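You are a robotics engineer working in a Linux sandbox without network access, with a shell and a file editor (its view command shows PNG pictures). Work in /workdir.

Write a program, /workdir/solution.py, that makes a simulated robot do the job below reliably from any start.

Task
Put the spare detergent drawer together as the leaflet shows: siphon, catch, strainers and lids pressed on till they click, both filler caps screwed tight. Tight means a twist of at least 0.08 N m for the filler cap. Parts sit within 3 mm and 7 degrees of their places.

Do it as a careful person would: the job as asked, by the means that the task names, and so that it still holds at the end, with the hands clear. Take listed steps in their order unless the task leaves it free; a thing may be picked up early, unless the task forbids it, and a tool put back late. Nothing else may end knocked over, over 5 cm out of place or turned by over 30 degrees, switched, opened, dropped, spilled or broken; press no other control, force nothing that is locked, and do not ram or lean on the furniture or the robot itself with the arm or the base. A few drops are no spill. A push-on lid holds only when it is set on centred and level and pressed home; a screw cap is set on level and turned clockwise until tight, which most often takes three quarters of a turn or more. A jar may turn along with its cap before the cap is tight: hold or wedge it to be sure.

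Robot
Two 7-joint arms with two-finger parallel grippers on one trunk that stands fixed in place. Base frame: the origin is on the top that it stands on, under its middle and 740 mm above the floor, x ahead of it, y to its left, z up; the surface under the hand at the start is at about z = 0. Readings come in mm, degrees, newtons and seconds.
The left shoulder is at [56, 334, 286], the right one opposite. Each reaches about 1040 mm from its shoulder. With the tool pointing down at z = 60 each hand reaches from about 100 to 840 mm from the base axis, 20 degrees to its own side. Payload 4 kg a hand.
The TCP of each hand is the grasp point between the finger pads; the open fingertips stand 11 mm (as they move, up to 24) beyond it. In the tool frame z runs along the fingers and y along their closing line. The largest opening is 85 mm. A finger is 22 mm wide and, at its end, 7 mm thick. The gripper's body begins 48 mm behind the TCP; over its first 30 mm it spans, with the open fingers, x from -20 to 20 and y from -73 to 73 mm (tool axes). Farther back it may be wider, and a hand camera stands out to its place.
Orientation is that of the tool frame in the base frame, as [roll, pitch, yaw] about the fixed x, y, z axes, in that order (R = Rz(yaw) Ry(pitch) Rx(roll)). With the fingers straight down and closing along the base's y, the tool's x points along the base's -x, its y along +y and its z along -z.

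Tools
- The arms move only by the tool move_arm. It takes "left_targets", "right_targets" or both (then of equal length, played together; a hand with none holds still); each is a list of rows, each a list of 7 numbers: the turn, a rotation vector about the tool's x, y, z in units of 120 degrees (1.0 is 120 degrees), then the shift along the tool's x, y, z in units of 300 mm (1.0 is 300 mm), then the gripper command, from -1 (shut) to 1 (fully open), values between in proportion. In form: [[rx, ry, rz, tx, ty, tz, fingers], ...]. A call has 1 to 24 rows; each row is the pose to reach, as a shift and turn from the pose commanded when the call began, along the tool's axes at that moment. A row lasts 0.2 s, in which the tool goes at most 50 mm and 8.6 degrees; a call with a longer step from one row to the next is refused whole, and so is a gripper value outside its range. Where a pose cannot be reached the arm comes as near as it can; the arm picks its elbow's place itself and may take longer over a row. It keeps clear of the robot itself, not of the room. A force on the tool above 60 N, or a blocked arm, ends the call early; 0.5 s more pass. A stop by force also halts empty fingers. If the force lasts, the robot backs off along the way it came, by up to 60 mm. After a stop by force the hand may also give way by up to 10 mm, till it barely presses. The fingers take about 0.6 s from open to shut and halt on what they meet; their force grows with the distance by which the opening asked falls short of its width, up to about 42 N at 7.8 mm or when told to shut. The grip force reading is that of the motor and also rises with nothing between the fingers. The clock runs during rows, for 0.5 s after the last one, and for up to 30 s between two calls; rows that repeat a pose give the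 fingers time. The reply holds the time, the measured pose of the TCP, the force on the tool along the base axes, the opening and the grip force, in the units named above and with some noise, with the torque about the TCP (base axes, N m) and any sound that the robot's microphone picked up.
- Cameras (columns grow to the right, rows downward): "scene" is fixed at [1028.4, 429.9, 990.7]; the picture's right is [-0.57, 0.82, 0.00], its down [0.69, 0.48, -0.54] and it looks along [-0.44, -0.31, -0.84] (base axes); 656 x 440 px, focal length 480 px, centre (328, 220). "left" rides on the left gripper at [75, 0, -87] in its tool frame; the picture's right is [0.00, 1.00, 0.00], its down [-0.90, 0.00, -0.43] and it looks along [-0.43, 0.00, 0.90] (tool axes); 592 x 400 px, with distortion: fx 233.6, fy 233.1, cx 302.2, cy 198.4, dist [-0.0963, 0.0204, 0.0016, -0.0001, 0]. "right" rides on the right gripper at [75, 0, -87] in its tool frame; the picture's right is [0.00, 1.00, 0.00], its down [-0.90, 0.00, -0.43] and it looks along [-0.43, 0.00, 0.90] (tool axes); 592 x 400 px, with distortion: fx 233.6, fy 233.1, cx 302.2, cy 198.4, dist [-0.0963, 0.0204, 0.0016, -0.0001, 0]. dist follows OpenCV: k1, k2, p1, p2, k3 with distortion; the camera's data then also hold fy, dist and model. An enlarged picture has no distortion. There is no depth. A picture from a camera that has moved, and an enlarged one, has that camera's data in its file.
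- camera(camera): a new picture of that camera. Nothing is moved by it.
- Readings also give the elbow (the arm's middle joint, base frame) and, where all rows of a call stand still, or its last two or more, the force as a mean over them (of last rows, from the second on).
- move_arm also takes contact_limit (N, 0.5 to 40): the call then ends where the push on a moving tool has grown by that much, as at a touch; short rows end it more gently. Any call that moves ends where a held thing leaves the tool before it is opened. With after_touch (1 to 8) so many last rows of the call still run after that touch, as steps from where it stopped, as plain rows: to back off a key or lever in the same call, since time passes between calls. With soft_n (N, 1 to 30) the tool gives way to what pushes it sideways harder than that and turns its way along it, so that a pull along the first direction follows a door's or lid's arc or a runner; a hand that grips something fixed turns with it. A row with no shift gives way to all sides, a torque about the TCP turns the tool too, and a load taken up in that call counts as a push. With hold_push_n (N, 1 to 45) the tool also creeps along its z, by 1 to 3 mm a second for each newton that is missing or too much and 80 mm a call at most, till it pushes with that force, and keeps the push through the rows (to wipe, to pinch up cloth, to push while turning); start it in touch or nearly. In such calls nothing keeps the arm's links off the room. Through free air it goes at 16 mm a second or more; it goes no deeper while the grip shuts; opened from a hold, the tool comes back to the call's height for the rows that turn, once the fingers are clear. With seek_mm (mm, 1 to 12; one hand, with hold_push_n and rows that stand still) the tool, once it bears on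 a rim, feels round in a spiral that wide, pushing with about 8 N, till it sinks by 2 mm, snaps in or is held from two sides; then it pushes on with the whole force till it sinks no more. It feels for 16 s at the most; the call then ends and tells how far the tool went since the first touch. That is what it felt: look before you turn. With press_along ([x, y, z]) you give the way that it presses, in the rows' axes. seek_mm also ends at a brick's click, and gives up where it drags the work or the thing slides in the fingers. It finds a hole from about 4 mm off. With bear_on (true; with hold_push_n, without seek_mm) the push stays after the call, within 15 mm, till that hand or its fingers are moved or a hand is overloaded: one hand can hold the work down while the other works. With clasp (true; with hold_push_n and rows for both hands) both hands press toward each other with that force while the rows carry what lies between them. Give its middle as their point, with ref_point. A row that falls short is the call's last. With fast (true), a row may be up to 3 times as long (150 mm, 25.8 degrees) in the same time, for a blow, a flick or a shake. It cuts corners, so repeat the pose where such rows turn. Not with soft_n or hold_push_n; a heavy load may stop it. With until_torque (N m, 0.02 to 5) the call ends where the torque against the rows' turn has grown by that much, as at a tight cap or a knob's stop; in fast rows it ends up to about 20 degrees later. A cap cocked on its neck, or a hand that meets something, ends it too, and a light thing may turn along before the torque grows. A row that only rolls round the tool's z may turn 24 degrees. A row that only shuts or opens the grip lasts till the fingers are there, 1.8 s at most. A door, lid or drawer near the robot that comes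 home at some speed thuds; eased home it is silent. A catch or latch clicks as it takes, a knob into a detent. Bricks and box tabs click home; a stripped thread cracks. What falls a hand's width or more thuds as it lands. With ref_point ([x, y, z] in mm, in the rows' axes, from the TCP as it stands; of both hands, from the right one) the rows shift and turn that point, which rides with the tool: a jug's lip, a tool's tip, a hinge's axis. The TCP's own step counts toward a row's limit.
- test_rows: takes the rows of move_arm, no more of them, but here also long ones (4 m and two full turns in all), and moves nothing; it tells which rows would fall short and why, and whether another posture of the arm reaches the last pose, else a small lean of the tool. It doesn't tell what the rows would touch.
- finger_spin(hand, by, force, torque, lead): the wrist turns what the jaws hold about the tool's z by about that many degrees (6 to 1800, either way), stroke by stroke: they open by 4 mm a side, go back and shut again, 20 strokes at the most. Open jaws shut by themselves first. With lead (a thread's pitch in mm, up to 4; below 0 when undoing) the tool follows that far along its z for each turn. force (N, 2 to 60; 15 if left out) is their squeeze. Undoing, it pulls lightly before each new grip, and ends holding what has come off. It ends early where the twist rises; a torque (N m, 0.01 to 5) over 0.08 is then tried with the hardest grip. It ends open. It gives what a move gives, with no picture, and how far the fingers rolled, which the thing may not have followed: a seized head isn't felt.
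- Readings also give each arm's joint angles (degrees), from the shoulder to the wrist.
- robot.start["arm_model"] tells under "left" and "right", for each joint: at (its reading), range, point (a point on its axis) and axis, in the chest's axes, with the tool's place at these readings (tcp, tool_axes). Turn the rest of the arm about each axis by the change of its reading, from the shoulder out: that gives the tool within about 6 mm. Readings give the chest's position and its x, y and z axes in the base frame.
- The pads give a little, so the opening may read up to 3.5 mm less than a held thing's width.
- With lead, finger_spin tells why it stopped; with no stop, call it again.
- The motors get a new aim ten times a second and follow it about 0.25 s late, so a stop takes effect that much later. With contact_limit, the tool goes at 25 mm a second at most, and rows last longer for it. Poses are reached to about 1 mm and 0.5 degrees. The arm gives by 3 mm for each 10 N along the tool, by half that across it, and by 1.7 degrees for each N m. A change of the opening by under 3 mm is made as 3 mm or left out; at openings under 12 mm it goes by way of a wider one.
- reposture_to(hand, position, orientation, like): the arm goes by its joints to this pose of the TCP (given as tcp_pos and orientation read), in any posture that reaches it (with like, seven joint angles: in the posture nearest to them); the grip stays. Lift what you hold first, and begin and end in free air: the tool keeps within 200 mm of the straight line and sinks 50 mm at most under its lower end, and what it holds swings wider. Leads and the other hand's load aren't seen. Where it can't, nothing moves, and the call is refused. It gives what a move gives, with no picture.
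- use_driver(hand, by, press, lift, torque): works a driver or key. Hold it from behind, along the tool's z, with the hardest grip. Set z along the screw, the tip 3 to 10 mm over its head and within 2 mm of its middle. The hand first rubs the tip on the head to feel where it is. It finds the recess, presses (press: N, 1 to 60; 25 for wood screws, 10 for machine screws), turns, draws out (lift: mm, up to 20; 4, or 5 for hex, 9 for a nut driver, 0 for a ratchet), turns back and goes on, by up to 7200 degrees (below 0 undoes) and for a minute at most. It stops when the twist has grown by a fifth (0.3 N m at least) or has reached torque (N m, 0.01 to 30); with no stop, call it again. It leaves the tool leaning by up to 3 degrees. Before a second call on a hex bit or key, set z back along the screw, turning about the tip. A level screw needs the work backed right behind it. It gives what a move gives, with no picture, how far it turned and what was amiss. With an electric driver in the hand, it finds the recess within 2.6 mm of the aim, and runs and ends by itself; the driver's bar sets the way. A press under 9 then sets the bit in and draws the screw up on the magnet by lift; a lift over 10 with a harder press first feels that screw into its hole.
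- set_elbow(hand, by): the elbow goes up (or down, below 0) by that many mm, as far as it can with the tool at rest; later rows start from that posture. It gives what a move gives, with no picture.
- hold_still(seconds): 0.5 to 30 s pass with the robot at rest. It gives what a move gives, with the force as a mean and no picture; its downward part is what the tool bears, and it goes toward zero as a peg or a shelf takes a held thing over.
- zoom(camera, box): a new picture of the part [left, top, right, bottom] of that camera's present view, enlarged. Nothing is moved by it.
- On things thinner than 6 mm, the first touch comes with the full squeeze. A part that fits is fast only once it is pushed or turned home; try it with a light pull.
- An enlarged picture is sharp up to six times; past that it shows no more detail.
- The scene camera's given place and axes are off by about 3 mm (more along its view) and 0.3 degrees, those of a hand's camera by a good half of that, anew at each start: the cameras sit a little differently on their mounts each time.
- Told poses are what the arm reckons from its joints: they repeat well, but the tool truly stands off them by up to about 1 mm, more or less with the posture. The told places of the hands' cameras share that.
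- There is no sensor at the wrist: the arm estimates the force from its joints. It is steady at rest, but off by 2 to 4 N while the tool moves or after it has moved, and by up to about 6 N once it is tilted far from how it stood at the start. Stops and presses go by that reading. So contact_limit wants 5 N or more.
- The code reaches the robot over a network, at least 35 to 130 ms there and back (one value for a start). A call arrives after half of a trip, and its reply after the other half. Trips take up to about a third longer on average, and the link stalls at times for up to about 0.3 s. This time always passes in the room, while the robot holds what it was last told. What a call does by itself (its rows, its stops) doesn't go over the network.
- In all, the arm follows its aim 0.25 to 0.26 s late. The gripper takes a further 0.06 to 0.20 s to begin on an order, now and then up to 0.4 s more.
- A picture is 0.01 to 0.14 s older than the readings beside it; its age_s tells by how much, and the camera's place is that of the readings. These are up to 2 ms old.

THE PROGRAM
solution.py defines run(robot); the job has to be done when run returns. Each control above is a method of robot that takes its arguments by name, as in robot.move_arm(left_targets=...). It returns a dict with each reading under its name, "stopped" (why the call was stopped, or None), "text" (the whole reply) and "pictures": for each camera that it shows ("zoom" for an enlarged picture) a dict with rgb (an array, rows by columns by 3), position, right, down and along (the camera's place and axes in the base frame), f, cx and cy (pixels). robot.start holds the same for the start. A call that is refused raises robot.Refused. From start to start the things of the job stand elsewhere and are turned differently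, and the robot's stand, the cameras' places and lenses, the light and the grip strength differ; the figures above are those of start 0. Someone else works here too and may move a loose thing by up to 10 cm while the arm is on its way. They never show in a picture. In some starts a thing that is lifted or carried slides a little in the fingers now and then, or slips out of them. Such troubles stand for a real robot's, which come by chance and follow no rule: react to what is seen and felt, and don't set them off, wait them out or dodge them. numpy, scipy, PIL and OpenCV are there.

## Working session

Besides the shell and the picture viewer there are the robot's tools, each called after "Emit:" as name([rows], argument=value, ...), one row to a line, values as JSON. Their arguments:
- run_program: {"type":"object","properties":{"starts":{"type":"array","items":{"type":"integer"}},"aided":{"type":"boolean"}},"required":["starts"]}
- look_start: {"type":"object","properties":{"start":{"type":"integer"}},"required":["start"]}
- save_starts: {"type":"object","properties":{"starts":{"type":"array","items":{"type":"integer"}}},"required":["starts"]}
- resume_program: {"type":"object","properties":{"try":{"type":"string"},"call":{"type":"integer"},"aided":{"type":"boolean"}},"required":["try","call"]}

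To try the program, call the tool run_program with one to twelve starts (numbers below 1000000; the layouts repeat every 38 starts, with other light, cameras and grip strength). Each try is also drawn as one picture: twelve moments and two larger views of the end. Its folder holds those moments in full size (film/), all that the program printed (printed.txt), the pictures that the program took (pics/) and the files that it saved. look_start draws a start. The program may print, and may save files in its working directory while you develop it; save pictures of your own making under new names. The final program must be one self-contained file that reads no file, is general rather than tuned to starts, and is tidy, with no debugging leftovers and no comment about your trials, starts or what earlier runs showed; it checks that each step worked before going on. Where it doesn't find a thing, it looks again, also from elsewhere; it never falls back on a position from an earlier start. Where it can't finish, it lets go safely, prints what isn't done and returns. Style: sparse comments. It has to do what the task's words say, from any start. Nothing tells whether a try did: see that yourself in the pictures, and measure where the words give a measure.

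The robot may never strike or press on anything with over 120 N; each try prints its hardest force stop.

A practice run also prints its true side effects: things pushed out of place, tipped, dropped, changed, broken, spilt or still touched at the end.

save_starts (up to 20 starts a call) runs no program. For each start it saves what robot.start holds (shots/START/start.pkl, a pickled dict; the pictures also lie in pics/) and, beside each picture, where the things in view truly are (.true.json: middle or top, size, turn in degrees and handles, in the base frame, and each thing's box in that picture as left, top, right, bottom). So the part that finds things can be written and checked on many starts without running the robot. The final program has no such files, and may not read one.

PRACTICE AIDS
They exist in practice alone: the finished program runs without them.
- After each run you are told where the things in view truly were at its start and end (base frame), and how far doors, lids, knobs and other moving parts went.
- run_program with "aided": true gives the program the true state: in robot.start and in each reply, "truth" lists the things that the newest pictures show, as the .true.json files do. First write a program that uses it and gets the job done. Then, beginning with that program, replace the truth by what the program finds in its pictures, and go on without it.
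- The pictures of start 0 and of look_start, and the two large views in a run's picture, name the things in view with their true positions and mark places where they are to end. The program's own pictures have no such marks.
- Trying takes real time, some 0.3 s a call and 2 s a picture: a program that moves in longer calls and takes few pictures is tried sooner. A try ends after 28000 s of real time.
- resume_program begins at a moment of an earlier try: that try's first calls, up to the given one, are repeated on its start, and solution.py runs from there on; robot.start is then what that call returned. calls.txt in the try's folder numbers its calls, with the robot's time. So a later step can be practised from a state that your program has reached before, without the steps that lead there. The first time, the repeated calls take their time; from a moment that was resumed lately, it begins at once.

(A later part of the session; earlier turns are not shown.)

```bash
cd /workdir && grep -n "class Boxes" -A75 src/a_geometry.py; cat src/g_search.py; cut -c1-200 runs/039_start183/log.txt | grep -v "^ *[0-9.]* *#[0-9]* \(move\|repos\)" | head -60
```

```text
74:class Boxes:
75-    """Oriented boxes, each swollen by a margin; the poses may carry one leading batch axis."""
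76-
77-    def __init__(self, poses, half, margin=0.0):
78-        self.poses, self.half = np.array(poses, float), np.array(half, float)
79-        self.margin = np.broadcast_to(margin, len(self.half))
80-
81-    def at(self, T, margin=0.0):
82-        return Boxes(T[..., None, :, :] @ self.poses, self.half, self.margin + margin)
83-
84-    def __add__(self, other):
85-        return Boxes(np.concatenate([self.poses, other.poses], -3), np.r_[self.half, other.half],
86-                     np.r_[self.margin, other.margin])
87-
88-    def flat(self):
89-        count = self.poses.size // (16 * len(self.half))
90-        return Boxes(self.poses.reshape(-1, 4, 4), np.tile(self.half, (count, 1)), np.tile(self.margin, count))
91-
92-    def beyond(self, normals):
93-        """How far each member of the batch reaches along each normal."""
94-        poses = self.poses.reshape(-1, len(self.half), 4, 4)
95-        reach = (np.abs(normals @ poses[..., :3, :3]) * self.half[:, None]).sum(-1)
96-        return (poses[..., :3, 3] @ normals.T + reach + self.margin[:, None]).max(1)
97-
98-    def gap(self, fixed, enough=20.0):
99-        """The least gap to some fixed boxes for each member of the batch, by separating axes."""
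100-        poses = self.poses.reshape(-1, len(self.half), 4, 4)
101-        least = np.full(len(poses), enough)
102-        bulk = np.linalg.norm(self.half, axis=1) + self.margin + enough
103-        for back, half, margin in zip(inverse(fixed.poses), fixed.half, fixed.margin):
104-            t = poses[..., :3, 3] @ back[:3, :3].T + back[:3, 3]
105-            n, a = np.nonzero((np.maximum(np.abs(t) - half, 0) ** 2).sum(-1) < (bulk + margin) ** 2)
106-            if not len(n):
107-                continue
108-            t, mine = t[n, a], self.half[a]
109-            edges = np.swapaxes(back[:3, :3] @ poses[n, a, :3, :3], 1, 2)
110-            nearest = t - (np.clip((edges @ t[..., None])[..., 0], -mine, mine)[:, None] @ edges)[:, 0]
111-            axes = np.concatenate([np.broadcast_to(np.eye(3), edges.shape), edges,
112-                                   unit(np.stack([t - np.clip(t, -half, half), nearest], 1) + 1e-6)]
113-                                  + [unit(np.cross(edges, axis) + 1e-6) for axis in np.eye(3)], 1)
114-            apart = np.abs(axes @ t[..., None]) - np.abs(axes @ np.swapaxes(edges, 1, 2)) @ mine[..., None]
115-            apart = apart[..., 0] - np.abs(axes) @ half
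116-            np.minimum.at(least, n, apart.max(1) - self.margin[a] - margin)
117-        return least
118-
119-
120-def balls(centres, radius):
121-    poses = np.tile(np.eye(4), np.shape(centres)[:-1] + (1, 1))
122-    poses[..., :3, 3] = centres
123-    return Boxes(poses, np.zeros((poses.shape[-3], 3)), radius)
124-
125-
126-class Solid:
127-    """A convex piece, its edges rounded by the given radius."""
128-
129-    def __init__(self, points, radius=0.0, axes=np.eye(3)):
130-        self.points, self.radius = np.asarray(points, float), radius
131-        hull = ConvexHull(self.points)
132-        _, first, face = np.unique(np.round(hull.equations, 4) + 0.0, axis=0,
133-                                   return_index=True, return_inverse=True)
134-        face = face.ravel()
135-        self.planes = hull.equations[first].copy()
136-        self.planes[:, 3] -= radius
137-        self.edges = []
138-        for i, corners in enumerate(hull.simplices):
139-            for k, j in enumerate(hull.neighbors[i]):
140-                if face[i] < face[j]:
141-                    a, b = self.points[np.delete(corners, k)]
142-                    self.edges.append((a, b, self.planes[face[i], :3], self.planes[face[j], :3]))
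143-        along = self.points @ axes
144-        self.box = pose(axes, axes @ (along.min(0) + along.max(0)) / 2), np.ptp(along, axis=0) / 2 + radius
145-
146-    def distance(self, points):
147-        return (points @ self.planes[:, :3].T + self.planes[:, 3]).max(-1)
148-
149-


# ---------------------------------------------------------------- spotting things by their colour

SIGHT = 750.0  # mm within which a hand's camera is trusted to find a part


def table_grid(step, x=(-160, 1100), y=(-1100, 1100)):
    return np.stack(np.meshgrid(np.arange(*x, step), np.arange(*y, step), 0.0), -1).reshape(-1, 3)


def table_balance(view):
    """The gains that make the table grey 100; it is colder than the pale things on it."""
    spots = table_grid(10, (100, 560), (-450, 450))
    colours = view.colours(view.project(spots[view.sees(spots)])[0], 1.5)
    a, b = chroma(colours)
    plain = np.hypot(a - np.median(a), b - np.median(b)) < 0.2
    low, high = np.percentile((a - b)[plain], (10, 45))
    return 100 / np.median(colours[plain & (a - b >= low) & (a - b <= high)], 0)


def probes(shape, eye, depth, count=28):
    """Pairs of points just inside and just outside a shape's outline."""
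    at, _, out, length, rim = shape.edges_from(eye)
    pairs = at[:, None] + out[:, None] * [[-depth], [depth]]
    covered = shape.hides(eye, (2 * pairs - eye).reshape(-1, 3), slack=0).reshape(-1, 2)
    run = np.cumsum(length * (rim & covered[:, 0] & ~covered[:, 1]) + 1e-9)
    return pairs[np.searchsorted(run, (np.arange(count) + 0.5) / count * run[-1])]


def probe_depth(kind):
    return max(3.0, kind.shape.reach / 14)


@functools.cache
def probe_table(kind, way):
    """The probes of a thing that lies in one of its ways, for all slopes and bearings of the line of sight."""
    rest, shape = kind.rests[way], kind.coloured
    eyes = [[shape.middle + 700 * rest[:3, :3].T @ turn(Z, bearing) @ turn(Y, slope) @ Z
             for bearing in range(10, 370, 20)] for slope in range(7, 75, 15)]
    return apply(rest, [[probes(shape, eye, probe_depth(kind)) for eye in row] for row in eyes]).astype(np.float32)


def sample(image, pixels):
    flat = np.asarray(pixels, np.float32).reshape(-1, 2)
    rows = np.resize(flat, (len(flat) // 1000 + 1, 1000, 2))
    return cv2.remap(image, rows, None, cv2.INTER_LINEAR, borderValue=np.nan).ravel()[:len(flat)].reshape(pixels.shape[:-1])


def clearness(likeness, needed):
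    """How evenly the pairs of probes have the colour inside and not outside; hidden probes are NaN."""
    worth = np.clip(3 * (likeness[..., 0] - likeness[..., 1]), 0, 1)
    count = np.isfinite(worth).sum(-1)
    mean, square = (np.nansum(worth ** k, -1) / np.maximum(count, 1) for k in (1, 2))
    return (mean - 0.5 * np.sqrt(np.maximum(square - mean ** 2, 0))) * np.clip(count / needed, 0, 1) ** 1.5


def uncovered(view, others):
    """The pixels that show the table or things not yet known."""
    pixels = np.stack(np.meshgrid(*(np.arange(1, n, 3) for n in view.size)), -1)
    seen = view.sees(view.on_level(pixels.reshape(-1, 2), 2), others).reshape(pixels.shape[:2])
    seen = cv2.resize(seen.astype(np.uint8), view.size, interpolation=cv2.INTER_NEAREST)
    return cv2.erode(seen, np.ones((3, 3))) > 0


def colour_map(kind, view, mask):
    """How much each pixel has a kind's colour, and the same averaged over the kind's size."""
    size = kind.shape.reach * view.f / view.eye[2]
    likeness = kind.tint(cv2.GaussianBlur(view.rgb, (0, 0), 0.22 * probe_depth(kind)))
    if kind.tint is white:
        levels = np.clip(np.where(mask, likeness, 0) * 100 + 100, 0, 255).astype(np.uint8)
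        likeness -= cv2.medianBlur(levels, 2 * min(int(1.5 * size), 100) + 1) / np.float32(100) - 1
    likeness = np.clip(likeness, 0, 1)
    return np.where(mask, likeness, np.nan), cv2.GaussianBlur(np.minimum(likeness, 0.4) * mask, (0, 0), 0.4 * size)


def sightings(kind, views, masks, ways=1, most=8, level=0.0):
    """Poses on a level at which the views show a kind's colour in its outline, the clearest first."""
    depth, reach = probe_depth(kind), kind.shape.reach
    maps = [colour_map(kind, view, mask) for view, mask in zip(views, masks)]
    spots = table_grid(1.3 * depth) + level * Z
    spots = spots[np.min([np.linalg.norm(spots - view.eye, axis=1) for view in views], 0) < SIGHT + reach]
    middles = spots + apply(kind.rests[0], kind.shape.middle)
    mass = np.nansum([sample(blobs, view.project(middles)[0]) for view, (_, blobs) in zip(views, maps)], 0)
    spots = spots[np.argsort(-mass)[:np.clip((mass > 0.04).sum(), 1, 5000)]].astype(np.float32)
    found = []
    for way, rest in enumerate(kind.rests[:ways]):
        period = 360 / kind.turns if abs(rest[2, 2]) > 0.99 else 360
        yaws = np.linspace(0, period, 1 if period < 20 else int(period * reach / (80 * depth)), endpoint=False)
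        sights = [unit(view.eye - spots - apply(rest, kind.shape.middle)) for view in views]
        scores = []
        for yaw in yaws:
            samples = []
            for view, sight, (likeness, _) in zip(views, sights, maps):
                slope = np.minimum(np.degrees(np.arccos(sight[:, 2])) // 15, 4).astype(int)
                bearing = ((np.degrees(np.arctan2(sight[:, 1], sight[:, 0])) - yaw) // 20 % 18).astype(int)
                pairs = probe_table(kind, way)[slope, bearing].reshape(len(spots), -1, 3) @ turn(Z, -yaw)
                samples.append(sample(likeness, view.project(pairs + spots[:, None])[0]))
            scores.append(clearness(np.concatenate(samples, 1).reshape(len(spots), -1, 2), 10 + 10 * len(views)))
        scores = np.array(scores)
        for _ in range(most):
            k, i = np.unravel_index(scores.argmax(), scores.shape)
            if scores[k, i] < 0.2:
                break
            found.append((scores[k, i], pose(turn(Z, yaws[k]), spots[i]) @ rest))
            alike = np.abs((yaws - yaws[k] + period / 2) % period - period / 2) < 45
            close = np.linalg.norm(spots - spots[i], axis=1) < reach
            scores[close & (alike[:, None] | (scores < 0.6 * scores[k, i]))] = 0
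    return [T for _, T in sorted(found, key=lambda pair: -pair[0])[:most]]


def stands_out(kind, T, views, others):
    """How clearly the views show a kind's colour within its outline at a pose."""
    samples = []
    for view in views:
        pairs = apply(T, probes(kind.coloured, apply(inverse(T), view.eye), 0.7 * probe_depth(kind), 40))
        pixels = view.project(pairs)[0]
        seen = view.sees(pairs[:, 0], others) & view.sees(view.on_level(pixels[:, 1], pairs[:, 1, 2].min() - 1), others)
        samples.append(np.where(seen[:, None], kind.tint(view.colours(pixels, 1.5)), np.nan))
    return clearness(np.concatenate(samples), 10 + 12 * len(views))


def hollowness(kind, T, view, others):
    """How much darker a view shows a thing's mouth than its rim; NaN where it does not show them."""
    pairs, facing = apply(T, kind.mouth), np.sign(kind.mouth[0, 0, 2] - 1) * T[:3, 2]
    pairs = pairs[view.sees(pairs[:, 0], others) & view.sees(pairs[:, 1], others)
                  & (unit(view.eye - pairs[:, 1]) @ facing > 0.3)]
    if len(pairs) < 12:
        return np.nan
    levels = np.log(view.colours(view.project(pairs)[0], 1).sum(-1) + 20)
    return np.median(levels[:, 0] - levels[:, 1])
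   0.0 #0 survey
   3.3 #16 search
  36.3 #31 make_way left
  51.9 #38 make_way right
  88.8 #60 make_way right
  98.3    scan left softener ta:0.77 strainer of:0.62 softener li:0.49 filler cap :0.54 drawer fron:0.22
 118.8    scan left detergent t:0.91 drawer fron:LOST
 164.0    scan left block:0.80 release cat:0.75 siphon cap:0.82 filler cap :0.46
 208.0    scan right drawer fron:0.20
 224.5    scan left drawer fron:+0.27 d=[-1.   2.2  0. ] a=0
 240.8    scan right
 252.4    scan left detergent l:0.62
 271.2    scan right
 284.1    scan left
 284.1   TROUBLE not found: powder flap, strainer of the softener tank
 284.1 (self,*a,**k)
                                                                                                                                                           ~^^^^^^^^^^^^^
  File "solution.py", line 1700, in survey
    views = self.search([self.tray] + self.parts, centre, 450, (330, 440), views)
  File "solution.py", line 2234, in g
    log(f'#{_CALLS[0]}',name,*[x.name for x in a if hasattr(x,'name')],*[f'cost {x.cost:.0f} {x.take.hand.name}' for x in a if isinstance(x,Leg)]); return f(self,*a,**k)
                                                                                                                                                           ~^^^^^^^^^^^^^
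  File "solution.py", line 1677, in search
    raise Trouble('not found: ' + ', '.join(thing.name for thing in wanted if not thing.known))
<run_path>.Trouble: not found: powder flap, strainer of the softener tank

 284.1 cpu 171.168788256
```

```bash
cd /workdir && export OPENBLAS_NUM_THREADS=1; python3 dev/build.py >/dev/null; head -80 runs/039_start183/calls.txt | tr '\n' ';' | cut -c1-1500; cat > t31.py <<'EOF'
exec(open('/workdir/dev/off.py').read())
r='runs/039_start183'; m=picmap(r); ks=sorted(m); print(ks[:50])
import subprocess
subprocess.run(['python3','mont.py','v/m.png','4','0.55']+[m[k][:-4]+'png' for k in ks if k in (7,8,9,10,13,14,15,19,20,21,22,23,24,25,26,27,28,29,30)][:16])
EOF
python3 t31.py; grep -n "leaflet" -B2 -A12 src/b_parts.py | head -80
```

```text
1 1.5 s move_arm;2 1.6 s zoom;3 3.3 s move_arm;4 3.4 s zoom;5 3.6 s zoom;6 3.8 s zoom;7 5.8 s zoom;8 5.9 s zoom;9 6.1 s zoom;10 10.9 s zoom;11 11.0 s zoom;12 11.2 s zoom;13 12.9 s zoom;14 13.1 s zoom;15 13.2 s zoom;16 17.8 s zoom;17 21.7 s reposture_to;18 21.9 s zoom;19 22.0 s zoom;20 22.2 s zoom;21 26.2 s zoom;22 30.3 s reposture_to;23 30.4 s zoom;24 30.6 s zoom;25 30.7 s zoom;26 34.7 s zoom;27 36.3 s reposture_to;28 36.4 s zoom;29 36.7 s zoom;30 36.8 s zoom;31 40.8 s zoom;32 43.8 s reposture_to;33 46.5 s reposture_to;34 51.9 s reposture_to;35 52.0 s zoom;36 52.2 s zoom;37 52.3 s zoom;38 55.6 s zoom;39 57.7 s reposture_to;40 59.7 s reposture_to;41 62.3 s reposture_to;42 63.9 s reposture_to;43 66.6 s reposture_to;44 71.0 s reposture_to;45 71.1 s zoom;46 71.2 s zoom;47 71.4 s zoom;48 73.4 s zoom;49 76.5 s reposture_to;50 79.5 s reposture_to;51 79.7 s zoom;52 79.8 s zoom;53 80.0 s zoom;54 83.2 s zoom;55 85.9 s reposture_to;56 88.8 s reposture_to;57 89.0 s zoom;58 89.1 s zoom;59 89.2 s zoom;60 93.3 s zoom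;61 95.8 s reposture_to;62 98.3 s reposture_to;63 98.4 s zoom;64 98.6 s zoom;65 98.7 s zoom;66 108.9 s zoom;67 110.5 s zoom;68 110.7 s zoom;69 111.0 s zoom;70 111.3 s zoom;71 111.5 s zoom;72 111.8 s zoom;73 112.0 s zoom;74 112.3 s zoom;75 114.5 s zoom;76 114.7 s zoom;77 115.1 s zoom;78 115.4 s zoom;79 115.6 s zoom;80 116.0 s zoom;
[2, 4, 5, 6, 7, 8, 9, 10, 11, 12, 13, 14, 15, 16, 18, 19, 20, 21, 23, 24, 25, 26, 28, 29, 30, 31, 35, 36, 37, 38, 45, 46, 47, 48, 51, 52, 53, 54, 57, 58, 59, 60, 63, 64, 65, 66, 67, 68, 69, 70]
223-
224-
225:def leaflet_kind():
226-    lean = turn(X, 63.1)
227-    panel = Solid(block(420, 297, 2).points @ lean.T + (0, -29.3, 133), axes=lean)
228-    prop = Solid([(x, y, z) for x in (-205, 205) for y, z in ((-94, 0), (96, 0), (-26, 130))], axes=lean)
229-    return Kind(Shape([panel, prop], step=8), cream, coloured=Shape([panel], step=8))
230-
231-
232-def block_kind():
233-    return Kind(Shape([block(40, 40, (0, 18))], step=2), tan, 4)
234-
235-
236-class Thing:
237-    """A thing in the room. Its pose is kept relative to what bears it: a hand, another thing or the table.
--
278-
279-def the_things():
280:    """The leaflet, the tray, the wooden block and the parts in the leaflet's order."""
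281-    tray, strainer, cap = Thing('tray', tray_kind()), tube_kind(18, 48, white, (8, 34)), cap_kind()
282-    sides = (('detergent', 192, blue, (-56.25, 0, 3.8)), ('softener', 140, pink, (56.25, -26.25, 3.8)))
283-    tanks = [Thing(f'{name} tank', tank_kind(length, tint), tray, seat, 41.2, (0.7, 0.7))
284-             for name, length, tint, seat in sides]
285-    lids = [Thing(f'{name} lid', lid_kind(length, tint), tank, (0, 0, 53.5), 6.5, (1.2, 0.5), 'click')
286-            for (name, length, tint, _), tank in zip(sides, tanks)]
287:    return Thing('leaflet', leaflet_kind()), tray, Thing('block', block_kind()), [
288-        Thing('powder flap', flap_kind(), tray, (0, -10, 3.8), 41.2, (0.5, 0.6)),
289-        Thing('release catch', catch_kind(), tray, (0, 89, 45), 16, (0.9, 0.8), 'click'),
290-        Thing('siphon cap', tube_kind(22, 60, green), tray, (56.25, 72.25, 6.2), 31.8, (1.2, 1.2), 'click'),
291-        *tanks,
292-        *(Thing(f'strainer of the {tank.name}', strainer, tank, (0, 0, 4.4), 12.1, (1.0, 1.0), 'click') for tank in tanks),
293-        *lids,
294-        *(Thing(f'filler cap of the {lid.name}', cap, lid, (0, 0, 12.6), 9.9, (0.9, 0.9), 'screw') for lid in lids),
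295-        Thing('drawer front', front_kind(), tray, (0, -117.4, 1), 20.7, (1.0, 0.8))]
```

View /workdir/v/m.png

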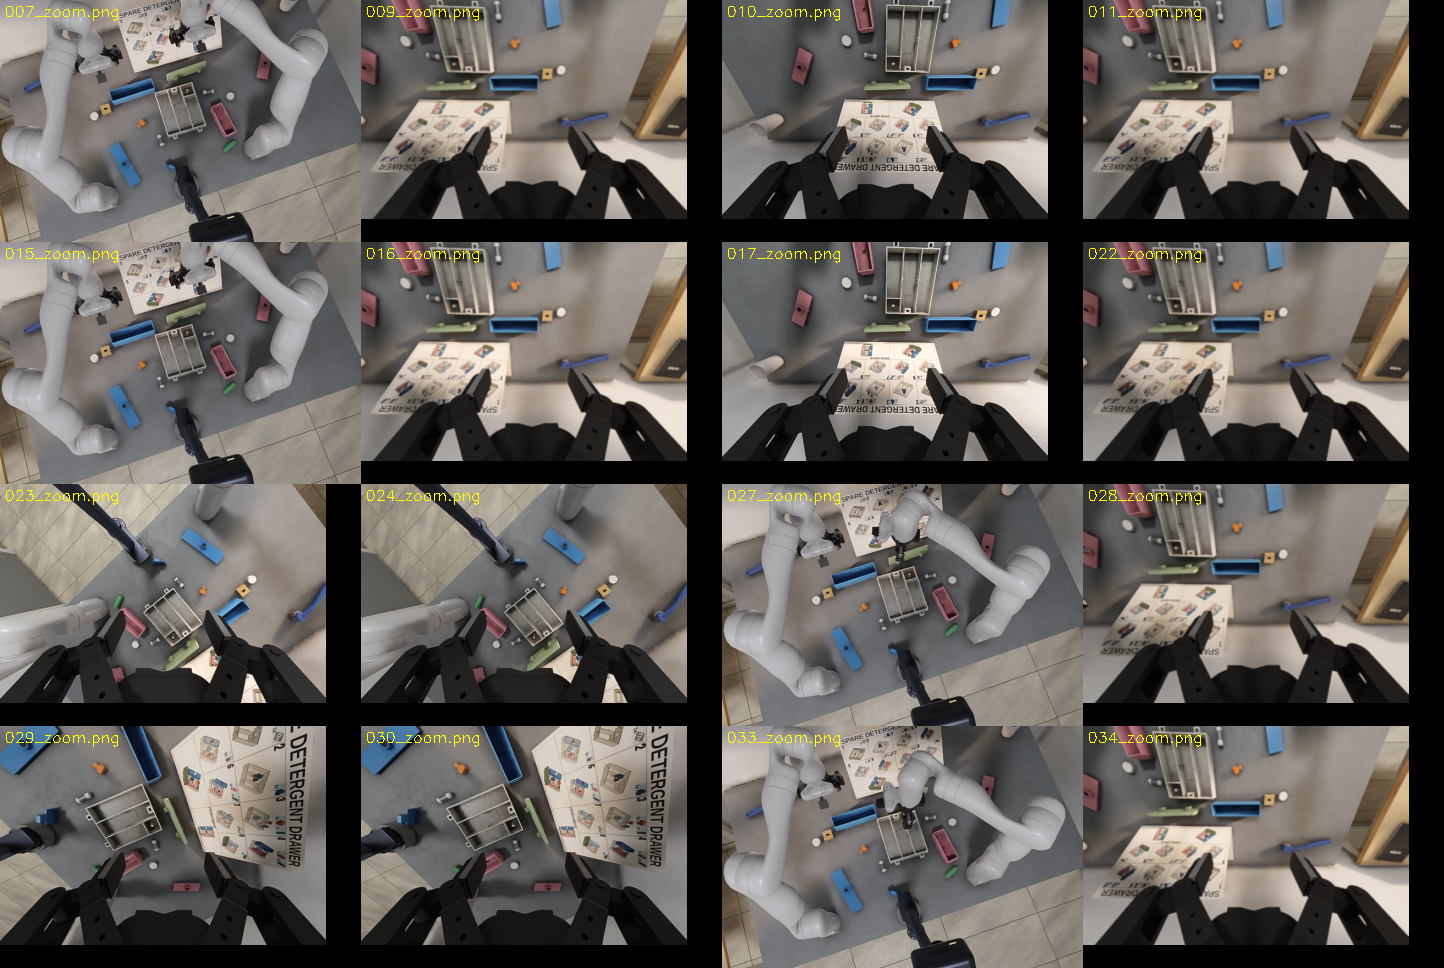

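```bash
cd /workdir && export OPENBLAS_NUM_THREADS=1; cat src/c_vision.py; sed -n 1,75p src/b_parts.py; ls runs/039_start183/*.pkl; cat dev/lib.py | head -30; ls dev
```

```text
# ---------------------------------------------------------------- pictures and edge fitting

class View:
    """An undistorted picture with its camera's pose."""

    def __init__(self, picture, mount=np.eye(4), blockers=(), balance=(1, 1, 1)):
        axes = np.array([picture['right'], picture['down'], picture['along']], float).T
        self.told = pose(Rotation.from_matrix(axes).as_matrix(), picture['position'])
        self.T = self.told @ mount
        self.f, self.centre = picture['f'], np.array([picture['cx'], picture['cy']]) - 0.5
        self.rgb = np.asarray(picture['rgb'], np.float32) * np.float32(balance)
        self.size = np.array(self.rgb.shape[1::-1])
        self.blockers = list(blockers)
        self.blurs = {}

    @property
    def eye(self):
        return self.T[:3, 3]

    def project(self, points):
        q = (points - self.eye) @ self.T[:3, :3]
        depth = np.maximum(q[..., 2], 1e-3)
        return self.centre + self.f * q[..., :2] / depth[..., None], depth

    def rays(self, pixels):
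        q = (np.asarray(pixels, float) - self.centre) / self.f
        return unit(np.concatenate([q, np.ones(q.shape[:-1] + (1,))], -1) @ self.T[:3, :3].T)

    def on_level(self, pixels, z):
        rays = self.rays(pixels)
        return self.eye + rays * ((z - self.eye[2]) / np.minimum(rays[..., 2], -1e-3))[..., None]

    def inside(self, pixels, border=2):
        return ((pixels > border) & (pixels < self.size - 1 - border)).all(-1)

    def sees(self, points, others=()):
        seen = self.inside(self.project(points)[0])
        for shape, T in self.blockers + list(others):
            back = inverse(T)
            eye, local = apply(back, self.eye), apply(back, points)
            ray = local - eye
            t = np.clip(ray @ (shape.middle - eye) / (ray * ray).sum(1), 0, 1)
            near = seen & (np.linalg.norm(eye + t[:, None] * ray - shape.middle, axis=1) < shape.reach)
            if near.any():
                seen[near] = ~shape.hides(eye, local[near])
        return seen

    def colours(self, pixels, blur=0.8):
        blur = round(blur * 2) / 2 or 0.5
        if blur not in self.blurs:
            self.blurs[blur] = cv2.GaussianBlur(self.rgb, (0, 0), blur)
        flat = np.asarray(pixels, np.float32).reshape(len(pixels), -1, 2)
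        found = cv2.remap(self.blurs[blur], flat, None, cv2.INTER_LINEAR, borderMode=cv2.BORDER_REPLICATE)
        return found.reshape(np.shape(pixels)[:-1] + (3,))


def edge_peaks(view, pixels, normals, reach, tint, outline):
    """Along each normal: the offsets (px) and strengths of the four clearest edges."""
    step = max(0.75, reach / 24)
    count = int(np.ceil(reach / step)) + 4
    offsets = np.arange(-count, count + 1) * step
    lines = pixels[:, None] + normals[:, None] * offsets[:, None]
    aside = normals[:, None, ::-1] * (1, -1) * max(1.5, step)
    profile = sum(view.colours(lines + k * aside, max(1.0, 0.6 * step)) for k in (-1, 0, 1)) / 3
    inner, outer = profile[:, :-4], profile[:, 4:]
    change = gaussian_filter1d(profile, 0.8, axis=1, order=1)[:, 2:-2] * 4
    grey = change.mean(-1)
    slope = np.sqrt(grey ** 2 + 3 * ((change - grey[..., None]) ** 2).sum(-1))
    contrast = slope / ((inner + outer).mean(-1) / 2 + 25)
    left, mid, right = slope[:, :-2], slope[:, 1:-1], slope[:, 2:]
    where = offsets[3:-3] + step * np.clip(0.5 * (left - right) / np.minimum(left - 2 * mid + right, -1e-6), -1, 1)
    contrast = contrast[:, 1:-1]
    strength = ((mid > left) & (mid >= right)) * contrast ** 2 / (contrast ** 2 + 0.045 ** 2)
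    strength *= np.clip(contrast / (0.3 * contrast.max(1, keepdims=True) + 1e-6), 0.3, 1)
    if tint is not None:
        fall = np.clip(0.5 + (tint(inner) - tint(outer))[:, 1:-1] * 3, 0, 1)
        strength *= np.where(outline[:, None], 0.3 + 0.7 * fall, 0.65)
    best = np.argsort(-strength, axis=1)[:, :4]
    return np.take_along_axis(where, best, 1), np.take_along_axis(strength, best, 1)


class Edges:
    """A shape's visible edge points in some views, with the picture edges found near them (mm)."""

    def __init__(self, shape, T, views, reach, tint=None, others=(), most=260):
        parts, about = [], apply(T, shape.middle)
        for index, view in enumerate(views):
            at, along, out, length, rim = shape.edges_from(apply(inverse(T), view.eye))
            at, along, out = apply(T, at), along @ T[:3, :3].T, out @ T[:3, :3].T
            keep = np.flatnonzero(view.sees(at, others) & (at[:, 2] > -3))
            if len(keep) < 4:
                continue
            thin = max(1.0, len(keep) / most)
            keep = keep[(np.arange(int(len(keep) / thin)) * thin).astype(int)]
            at, along, out, length, rim = at[keep], along[keep], out[keep], length[keep] * thin, rim[keep]
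            pixels, depth = view.project(at)
            normal = unit(view.project(at + 0.1 * along)[0] - pixels)[:, ::-1] * (1, -1)
            moved = (view.project(at + 0.1 * out)[0] - pixels) * 10
            scale = (normal * moved).sum(1)
            normal, scale = normal * np.sign(scale)[:, None], np.abs(scale)
            pixel = 1 / np.median(scale)
            offsets, strength = edge_peaks(view, pixels, normal, max(4.0, reach / pixel), tint, rim)
            parts.append((at, out, length, offsets / scale[:, None], strength,
                          np.full(len(at), pixel), np.full(len(at), index)))
        self.count = sum(len(p[0]) for p in parts)
        if self.count:
            self.at, self.out, self.length, self.offsets, self.strength, self.pixel, self.view = (
                np.concatenate(c) for c in zip(*parts))
            self.gain = np.c_[self.out, np.cross(self.at - about, self.out)]
            self.weight = self.length / self.length.sum()

    def support(self, moves, width):
        """How well each row of moves (mm along the normals) puts the points on picture edges."""
        miss = (self.offsets.astype(np.float32) - moves[..., None].astype(np.float32)) / width[:, None].astype(np.float32)
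        return (self.strength.astype(np.float32) / (1 + miss * miss) ** 2).max(-1) @ self.weight

    def matches(self, moves, width):
        miss = self.offsets - moves[:, None]
        worth = self.strength / (1 + (miss / width[:, None]) ** 2) ** 2
        best = worth.argmax(1)[:, None]
        return np.take_along_axis(miss, best, 1)[:, 0], np.take_along_axis(worth, best, 1)[:, 0]


class Fit:
    """A pose, how well the edges in sight support it, and their length against the shape's size."""

    def __init__(self, T, score=0.0, seen=0.0):
        self.T, self.score, self.seen, self.worth = T, score, seen, 0.0


def spread(shift=(0, 0, 0), swing=(0, 0, 0), axes=np.eye(3)):
    """Standard deviations (mm, degrees) along and about some axes, as columns of twists."""
    columns = np.zeros((6, 6))
    columns[:3, :3] = axes * np.broadcast_to(shift, 3)
    columns[3:, 3:] = axes * np.radians(np.broadcast_to(swing, 3))
    return columns[:, np.abs(columns).sum(0) > 0]


def fit(shape, start, views, prior, tint=None, others=(), wobble=0.0):
    """Move a shape from its start pose, within the prior, until its edges lie on those of the views.

    Each view may stand off its reckoned place by about wobble mm.
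    """
    about = apply(start, shape.middle)
    size = prior.shape[1]
    lever = np.r_[1, 1, 1, [0.8 * shape.reach] * 3]
    reach = 2.5 * np.sqrt(((prior * lever[:, None]) ** 2).sum(1)).max() + 2 * wobble
    x = np.zeros(size + (3 * len(views) if wobble else 0))
    random = np.random.default_rng(1)
    fine = 0
    for stage in range(8):
        edges = Edges(shape, twisted(start, prior @ x[:size], about), views, reach, tint, others)
        if edges.count < 8:
            return Fit(start)
        gain = edges.gain @ prior
        floor = np.maximum(1.3 * edges.pixel, 0.3)
        if reach > 4 * np.median(floor) + 2 * wobble:
            mean, cloud = np.zeros(size), random.normal(size=(150 * size, size))
            cloud *= min(1.3, 0.5 * reach / (np.abs(gain).sum(1).mean() / 2 + 1e-6))
            for shrink in (4, 6, 9):
                tries = np.vstack([np.zeros(size), mean, mean + cloud])
                worth = edges.support(tries @ gain.T, np.maximum(floor + wobble, reach / shrink))
                worth -= 0.002 * ((tries + x[:size]) ** 2).sum(1)
                elite = tries[np.argsort(-worth)[:4 * size]]
                mean = elite[0]
                cloud = random.normal(size=(100 * size, len(elite))) @ (elite - elite.mean(0)) / np.sqrt(len(elite))
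        else:
            mean = np.zeros(size)
        if wobble:
            mine = edges.view[:, None] == np.arange(len(views))
            gain = np.c_[gain, (mine[:, :, None] * edges.out[:, None] * wobble).reshape(edges.count, -1)]
        step = np.r_[mean, x[size:]]
        base = np.r_[x[:size], np.zeros(len(x) - size)]
        noise = np.maximum(0.6 * edges.pixel, 0.1)
        for shrink in (4, 5, 6, 8, 10, 12):
            miss, worth = edges.matches(gain @ step, np.maximum(floor, reach / shrink))
            weight = worth * edges.weight * 16 * np.sqrt(len(views)) / noise ** 2
            information = (gain.T * weight) @ gain + np.eye(len(x))
            step += np.linalg.solve(information, gain.T @ (weight * miss) - base - step)
        x = base + step
        least = 4 * np.median(floor) + 2 * wobble
        fine += reach <= least
        if fine == 2:
            break
        reach = max(reach / 2.5, 0.99 * least)
    score = edges.matches(gain @ step, 1.5 * floor)[1] @ edges.weight
    return Fit(twisted(start, prior @ x[:size], about), score, edges.length.sum() / (8 * shape.reach))


# ---------------------------------------------------------------- the gripper and the things (mm)

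def fingertip(opening):
    """How far the fingertips stand beyond the TCP."""
    return np.sqrt(57.5 ** 2 - (opening / 2 - 5.7) ** 2) - 33


def pad_spans(opening, play=0.0):
    tip = fingertip(opening)
    return [(22, (s * opening / 2, s * (opening / 2 + play + thick)), (tip - 38, tip - short))
            for s in (1, -1) for thick, short in ((7, 0), (13.5, 6.5))]


@functools.cache
def finger_shape(opening):
    """What the gripper hides from a camera."""
    tip, y = fingertip(opening), opening / 2
    outline = [(y, tip - 36), (y + 15, tip - 36), (y + 35, tip - 44), (min(y, 8), -58), (73, -70), (73, -97), (8, -97)]
    links = [Solid([(x, s * y, z) for x in (-19, 19) for y, z in outline]) for s in (1, -1)]
    return Shape([block(*span) for span in pad_spans(opening)] + links + [block(46, 70, (-100, -47))], step=20)


@functools.cache
def limb_shape(length):
    return Shape([lathe([(60, -45), (104, -15), (104, length + 15), (60, length + 45)])], step=200)


@functools.cache
def gripper_boxes(opening, play=PLAY):
    """The room that the gripper needs while it opens from a hold, with a safety margin."""
    tip, wide = fingertip(opening), opening + 2 * play
    spans = pad_spans(opening, play) + [
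        (31, wide + 30, (tip - 44, tip - 36)), (36, wide + 66, (tip - 56, tip - 43)),
        (40, min(146, wide + 90), (tip - 72, tip - 56)), (40, 146, (-97, tip - 72)), (76, 84, (-185, -78)),
        ((37, 99), 30, (-125, -81)), ((-57, -30), 36, (-119, -80)), ((33, 80), 92, (-162, -141))]
    return Boxes(*zip(*(block(*span).box for span in spans)), [0.8] * 4 + [1.5, 2, 3, 4, 3, 5, 4, 5])


def pad_shape(opening):
    """The two finger pads, to find the camera's place by."""
    tip, bend = fingertip(opening), np.radians(np.linspace(0, 90, 5))
    outline = np.r_[np.c_[6.2 + 4.7 * np.cos(bend), tip - 4.7 + 4.7 * np.sin(bend)], [[10.9, tip - 37.2]]]
    pads = [Solid([(u * x, s * (opening / 2 + y), z) for x, z in outline for u in (1, -1) for y in (0, 6.6)])
            for s in (1, -1)]
    seams = [(np.array([(10.9, s * (opening / 2 + 1.5), tip - z) for z in (4.7, 37.2)]), X) for s in (1, -1)]
    return Shape(pads, seams, 1)


def holds(shape, zone, across, up, floors, places=(0,), cost=0.0, steepest=60, spins=(0,)):
    """Grasps that close across a zone, leaning from the up direction, the pads' lowest corner on a floor."""
    low, high = np.array([(-s / 2, s / 2) if np.isscalar(s) else s for s in zone], float).T
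    side, middle, width = np.cross(up, across), (low + high) / 2, (high - low) @ np.abs(across)
    grid = np.array(list(itertools.product(*(np.arange(a, b + 0.1) if not n else [(a + b) / 2]
                                             for a, b, n in zip(low, high, across)))))
    offsets = np.array([0, -2, 2, -4, 4, -6, 6, -8, 8, -10, 10])
    for place, floor, angle, way in itertools.product(places, floors, range(-steepest, steepest + 1, 15), (1, -1)):
        ahead = turn(across, angle) @ -up
        R = np.c_[np.cross(way * across, ahead), way * across, ahead]
        tips = middle + (place + offsets[:, None]) * side + (floor + 11 * abs(ahead @ side) - middle @ up) * up
        tools = np.array([pose(R, tip - fingertip(width) * ahead) for tip in tips])
        costs = np.where(gripper_boxes(width + 2).at(tools).gap(shape.boxes) > 0, 0.04 * np.abs(offsets), np.inf)
        for k, tip in enumerate(tips):
            pad = (grid - tip) @ R
            pad = pad[(np.abs(pad[:, 0]) < 9.6) & (pad[:, 2] < -1) & (pad[:, 2] > -36)]
            span = np.linalg.norm(np.ptp(pad, axis=0)) if len(pad) else 0
            costs[k] += 30 / span if span > 5 else np.inf
        if np.isfinite(costs.min()):
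            for spin_ in spins:
                yield pose(turn(Z, spin_)) @ tools[costs.argmin()], width, cost + costs.min() + 0.02 * abs(place)


def chroma(rgb):
    logs = np.log(np.asarray(rgb, np.float32) + 6)
runs/039_start183/state0000.pkl
runs/039_start183/state0016.pkl
runs/039_start183/truth.pkl
import glob,json,pickle,sys,time,os
os.chdir('/workdir'); sys.path.insert(0,'/workdir')
SRC=''.join(open(f).read() for f in sorted(glob.glob('src/*.py')))
open('/tmp/all.py','w').write(SRC); exec(compile(SRC,'/tmp/all.py','exec'))
exec(open('dev/truth.py').read())
from ortho import load
from mont import mont
from lay import things as truth_of
np.set_printoptions(precision=2,suppress=True,linewidth=170)
def draw(view,items,sc=1,gam=.7,others=()):
    im=(255*(np.clip(view.rgb,0,255)/255)**gam).astype(np.uint8)[:,:,::-1].copy()
    im=cv2.resize(im,None,fx=sc,fy=sc,interpolation=cv2.INTER_CUBIC)
    for shape,T in items:
        at,al,out,ln,rim=shape.edges_from(apply(inverse(T),view.eye)); at=apply(T,at)
        if not len(at): continue
        s=view.sees(at,others); px=(view.project(at[s])[0]+.5)*sc-.5
        for (u,v),r in zip(px,rim[s]): cv2.circle(im,(int(u*16),int(v*16)),12,(0,0,255) if r else (0,255,255),-1,cv2.LINE_AA,4)
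    return im
base0.py
build.py
cases.py
e1.py
e10.py
e11.py
e12.py
e13.py
e14.py
e15.py
e16.py
e17.py
e2.py
e3.py
e4.py
e5.py
e6.py
e7.py
e8.py
e9.py
fails.py
fake.py
fast.py
head.py
lib.py
off.py
rescan.py
rescore.py
rests.py
setup.py
shot.py
showcase.py
spy.py
sub.py
truth.py
why.py
```

```bash
cd /workdir && export OPENBLAS_NUM_THREADS=1; sed -n 73,115p src/b_parts.py; cat > t31.py <<'EOF'
exec(open('/workdir/dev/off.py').read())
r='runs/039_start183'; job=state(r+'/state0016.pkl'); L,R=job.hands
print(L.balance,R.balance,L.calibrated,R.calibrated)
def hv(h,n):
    v=View(pic(r,n),h.mount,balance=h.balance); v.blockers=h.blockers()+h.other.blockers(); return v
arms=L.blockers()+R.blockers(); p=pic(r,15); sc=View(p,blockers=arms,balance=table_balance(View(p,blockers=arms)))
views=[hv(L,13),hv(R,14),sc]
for v in views: print(v.eye)
th=job.leaflet; masks=[uncovered(v,job.room.screens()) for v in views]
S=sightings(th.kind,views,masks,most=12); print(len(S))
true=pose(turn(Z,-91),(646,-150,0))
ims=[]
for T in S+[true]:
    F=job.identify(th,views,T,wobble=3.0); print(T[:3,3],np.degrees(np.arctan2(T[1,0],T[0,0])),'->',F.T[:3,3],F.score,F.worth,[stands_out(th.kind,F.T,[v],job.room.screens()) for v in views])
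ims=[draw(v,[(th.shape,F.T)])[:399,:590] for v in views]
ims2=[cv2.cvtColor((np.nan_to_num(colour_map(th.kind,v,m)[0],nan=.2)*255).astype(np.uint8),cv2.COLOR_GRAY2BGR)[:399,:590] for v,m in zip(views,masks)]
cv2.imwrite('v/m.png',np.vstack([np.hstack(ims),np.hstack(ims2)]))
EOF
python3 t31.py
```

```text
def chroma(rgb):
    logs = np.log(np.asarray(rgb, np.float32) + 6)
    return logs[..., 0] - logs[..., 1], logs[..., 2] - logs[..., 1]


def hue(angle, full, width):
    """How much pixels, balanced so that the table is grey 100, look like a colour (0 to 1)."""
    c, s = np.float32(np.cos(np.radians(angle))), np.float32(np.sin(np.radians(angle)))

    def likeness(rgb):
        a, b = chroma(rgb)
        along, aside = a * c + b * s, b * c - a * s
        return np.clip(along / full, 0, 1) * np.exp(-(aside / (0.04 + width * np.abs(along))) ** 2)
    return likeness


def pale(bright, warm):
    """Likewise for things that are brighter and warmer than the table but have no colour."""
    def likeness(rgb):
        a, b = chroma(rgb)
        level = np.log(np.asarray(rgb, np.float32).mean(-1) / 100 + 0.01)
        return np.maximum(np.minimum(bright * level + warm * (a - b), 2.5 - np.hypot(a, b) / 0.1), -0.5)
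    return likeness


blue, pink, orange, tan = hue(146, 0.45, 0.25), hue(10, 0.3, 0.3), hue(-54, 0.65, 0.3), hue(-64, 0.4, 0.2)
green, pale_green = hue(217, 0.45, 0.2), hue(236, 0.18, 0.25)
white, cream = pale(0.8, 1.5), pale(0.15, 5)


class Grasps:
    """Tool poses in a thing's frame, with their widths and costs."""

    def __init__(self, rows):
        self.poses, self.widths, self.costs = (np.array(column) for column in zip(*rows))


class Kind:
    """A sort of thing: shape, colour, symmetry about z, ways to lie (the usual one first) and grasps.

    A thing that is open at one end has a mouth: points on its rim, and as many inside it.
    """
[0.9 0.9 0.9] [1. 1. 1.] True True
[ -31.1   45.5 1431.2]
[359.7 151.6 507. ]
[ 358.  -155.4  507.7]
12
[582.2 435.2   0. ] 104.51612903225805 -> [533.3 405.6  -0. ] 0.16985685524488014 -0.0017912015673821468 [np.float64(0.0), np.float64(-0.02209508952886685), np.float64(0.013566165099222038)]
[608.4 -60.    0. ] -98.70967741935482 -> [591.4  -9.7   0. ] 0.2675698488702923 0.044576171751054314 [np.float64(0.19376685082518308), np.float64(0.11957542354536671), np.float64(0.19415056011044435)]
[334.6  39.1   0. ] 92.9032258064516 -> [335.8  48.    0. ] 0.2572538172677664 0.0856096501935408 [np.float64(0.24006643035254255), np.float64(0.40592033806530425), np.float64(0.3931505315888868)]
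[ 607.1 -654.6    0. ] 121.93548387096774 -> [ 606.7 -651.3   -0. ] 0.22801578631335387 0.12501855673986026 [np.float64(0.02741012223434215), np.float64(0.31850852313970207), np.float64(0.526256427681701)]
[311.  386.3   0. ] -46.451612903225815 -> [323.4 341.1  -0. ] 0.09948701600825012 0.019422699612129522 [np.float64(0.14080069294611644), np.float64(0.15882490065860383), np.float64(0.22637630532525688)]
[ 483.2 -283.     0. ] 104.51612903225805 -> [ 495.2 -284.2    0. ] 0.18393391786032612 0.042707465362073975 [np.float64(0.1909454845974186), np.float64(0.27516731973920977), np.float64(0.23140939646628272)]
[ 633.1 -505.4    0. ] -69.67741935483872 -> [ 611.1 -443.9   -0. ] 0.19145029050119883 0.043350136334917494 [np.float64(0.09058193419455485), np.float64(0.16875631770078042), np.float64(0.24949578930215166)]
[ 657.7 -232.7    0. ] -40.64516129032256 -> [ 689.3 -234.7    0. ] 0.2309102357813614 0.010216591441151867 [np.float64(0.07149948167128589), np.float64(0.0), np.float64(0.13685618369234986)]
[211.5 -85.4   0. ] -174.1935483870968 -> [ 199.8 -112.4    0. ] 0.23193536489724834 0.046976759646640824 [np.float64(0.19172644356528692), np.float64(0.11933706125006997), np.float64(0.1734344870345924)]
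[ 681.6 -209.1    0. ] 150.96774193548387 -> [ 651.1 -235.2    0. ] 0.21427200569882257 0.026221393221394728 [np.float64(0.03511429516788012), np.float64(0.16228581549097634), np.float64(0.10984921750002155)]
[ 682.3 -332.9    0. ] -150.9677419354839 -> [ 674.5 -354.1   -0. ] 0.19375086845165715 0.04444269565680546 [np.float64(0.059637395113661715), np.float64(0.06230633849124126), np.float64(0.32679578516163144)]
[309.8 311.6   0. ] 87.09677419354838 -> [338.8 258.2  -0. ] 0.14830111929692164 0.019833293461131794 [np.float64(0.16025176547842207), np.float64(0.09461159175545444), np.float64(0.17052942675792407)]
[ 646. -150.    0.] -91.0 -> [ 649.5 -146.2    0. ] 0.5099819577201884 0.10647362730934928 [np.float64(0.13392908328368747), np.float64(0.25230424723555167), np.float64(0.2113967412522411)]
```

View /workdir/v/m.png

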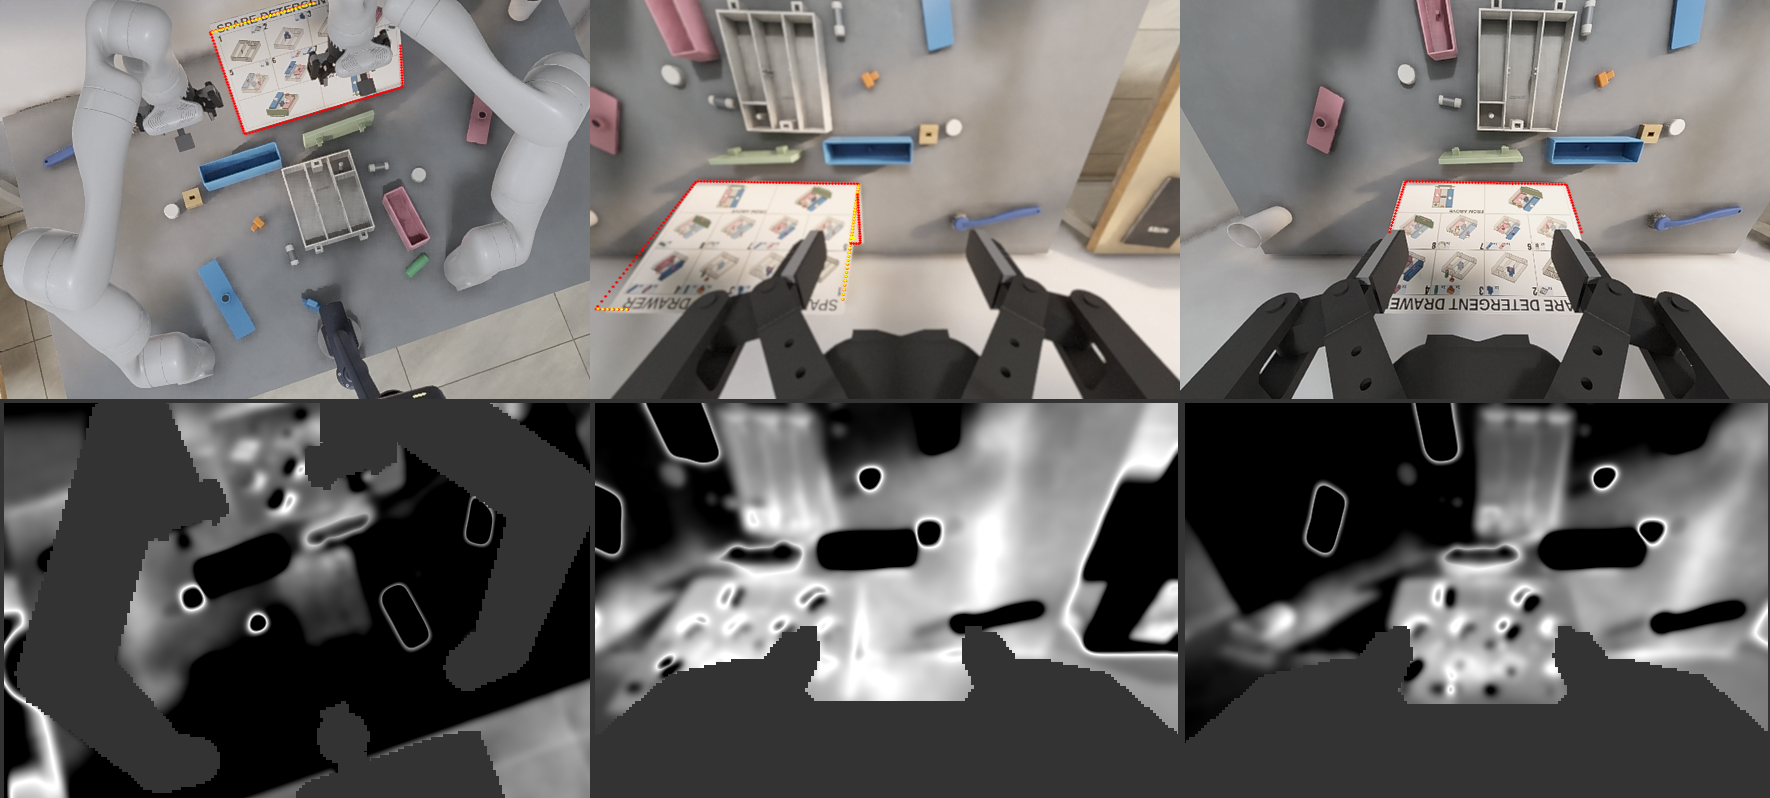

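```bash
cd /workdir && ls shots | tr '\n' ' '; cat dev/shot.py dev/truth.py; cat lay.py | head -30; sed -n 115,135p src/b_parts.py; grep -l "find_large\|leaflet" t*.py | tr '\n' ' '
```

```text
0 1 10 11 12 13 14 15 16 17 18 19 2 20 21 22 23 24 25 26 27 28 29 3 30 31 32 33 34 35 36 37 4 5 6 7 8 9 exec(open('/workdir/dev/setup.py').read())
def undist(p):
    K=np.array([[p['f'],0,p['cx']-.5],[0,p.get('fy',p['f']),p['cy']-.5],[0,0,1]]); f=207.
    K2=np.array([[f,0,295.5],[0,f,199],[0,0,1]])
    m=cv2.initUndistortRectifyMap(K,np.array(p['dist']),None,K2,(592,399),cv2.CV_32FC1)
    q=dict(p); q.update(rgb=cv2.remap(np.asarray(p['rgb']),*m,cv2.INTER_CUBIC,borderMode=cv2.BORDER_REPLICATE),f=f,cx=296.,cy=199.5); return q
def hand_views(H):
    out=[]
    for h in H:
        v=View(undist(h.lens)); v.blockers=h.blockers()+h.other.blockers(); v.hand=h; out.append(v)
    return out
NAMES={'detergent drawer tray':'tray','powder flap':'flap','drawer front':'front','detergent tank':'detergent tank','softener tank':'softener tank','siphon cap':'siphon','release catch':'catch','strainer':'strainer','detergent tank lid':'detergent lid','filler cap':'cap','softener tank lid':'softener lid','leaflet':'leaflet'}
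def true_pose(t,kind):
    R=turn(Z,t['yaw'])@turn(X,t['tilt'])
    n=NAMES[t['name']]
    if n in('siphon','strainer') and t['tilt']==90: R=turn(Z,t['yaw']+(90 if n=='siphon' else -90))@turn(X,90)
    mid=kind.shape.middle.copy()
    return pose(R,np.array(t['centre'])-R@mid)
def from_truth(TT,leaflet,tray,parts):
    key={'detergent drawer tray':'tray','detergent tank lid':'detergent lid','softener tank lid':'softener lid'}
    for t in TT:
        if t['name'] not in NAMES: continue
        n=key.get(t['name'],t['name'])
        for p in [leaflet,tray]+parts:
            if p.name.startswith(n) and not p.known: p.put(true_pose(t,p.kind)); p.first_seen=p.middle; break
import json,glob,pickle,numpy as np,cv2
def things(i):
    T={}
    for c in ('scene','left','right'):
        for t in json.load(open(f'shots/{i}/pics/000_{c}.true.json'))['things']:
            T[(t['name'],tuple(t['centre']))]=t
    return list(T.values())
if __name__=='__main__':
    ims=[]
    col={'detergent drawer tray':(255,255,255),'powder flap':(255,200,0),'drawer front':(120,220,120),'detergent tank':(255,80,0),'softener tank':(120,80,255),'siphon cap':(0,200,0),'release catch':(0,140,255),'strainer':(160,160,160),'detergent tank lid':(255,160,80),'filler cap':(255,255,255),'softener tank lid':(200,170,255),'leaflet':(0,255,255)}
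    for i in range(38):
        T=things(i); d=pickle.load(open(f'shots/{i}/start.pkl','rb'))
        im=np.zeros((330,390,3),np.uint8); s=0.25
        P=lambda x,y:(int(195-y*s),int(290-x*s))
        for t in T:
            c=t['centre']; sx,sy,sz=t['size']; a=np.radians(t['yaw'])
            if t['tilt']==90: sx,sy=sz,sx
            R=np.array([[np.cos(a),-np.sin(a)],[np.sin(a),np.cos(a)]])
            pts=[P(*(np.array(c[:2])+R@[u*sx/2,v*sy/2])) for u,v in((1,1),(1,-1),(-1,-1),(-1,1))]
            cv2.polylines(im,[np.array(pts)],True,col.get(t['name'],(0,0,255)),1)
            if 'tray' in t['name']: cv2.line(im,P(*c[:2]),P(*(np.array(c[:2])+R@[0,100])),(0,0,255),1)
        for y in(330,-330): cv2.circle(im,P(60,y),12,(200,200,200),1)
        cv2.circle(im,P(0,0),10,(200,100,100),1)
        cv2.putText(im,f'{i} n={len(T)}',(3,14),0,.5,(0,255,255))
        cv2.rectangle(im,(0,0),(389,329),(60,60,60))
        ims.append(im)
        tr=[t for t in T if 'tray' in t['name']]
        sc=d['pictures']['scene']
        print(i,len(T),tr[0]['centre'],tr[0]['yaw'],tr[0]['size'],d['left_tcp_pos'],d['right_tcp_pos'],d['left_orientation'],d['right_orientation'],d['chest position'],np.round(sc['position']),sc['f'],sc['rgb'].shape,d['pictures']['left']['f'],d['pictures']['left']['rgb'].shape)
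    from mont import mont
    """

    def __init__(self, shape, tint, turns=1, downs=(-Z,), zones=(), coloured=None, mouth=None, waist=None):
        self.shape, self.tint, self.turns, self.coloured = shape, tint, turns, coloured or shape
        self.mouth = mouth and np.stack(mouth, 1)
        self.flip = twisted(np.eye(4), np.r_[0, 0, 0, np.pi * Y], waist * Z if waist else shape.middle)
        self.symmetries = np.array([pose(turn(Z, 360 * k / turns)) for k in range(turns)])
        self.rests = [pose(aligned(unit(np.array(down, float)), -Z)) for down in downs]
        for rest in self.rests:
            rest[:2, 3] = -apply(rest, shape.middle)[:2]
            rest[2, 3] = max(solid.radius - apply(rest, solid.points)[:, 2].min() for solid in shape.solids)
        self.zones = zones

    def grasps(self):
        return Grasps(row for zone in self.zones for row in holds(self.shape, *zone))


def peg(x, y, top, tip, at=(0, 0)):
    return Solid(np.vstack([oblong(x, y, top, at), oblong(x, y, tip + 2, at), oblong(x - 2.4, y - 2.4, tip, at)]))

t12.py t13.py t14.py t17.py t20.py t27.py t30.py t31.py t5.py t6.py t7.py t8.py t9.py 
```

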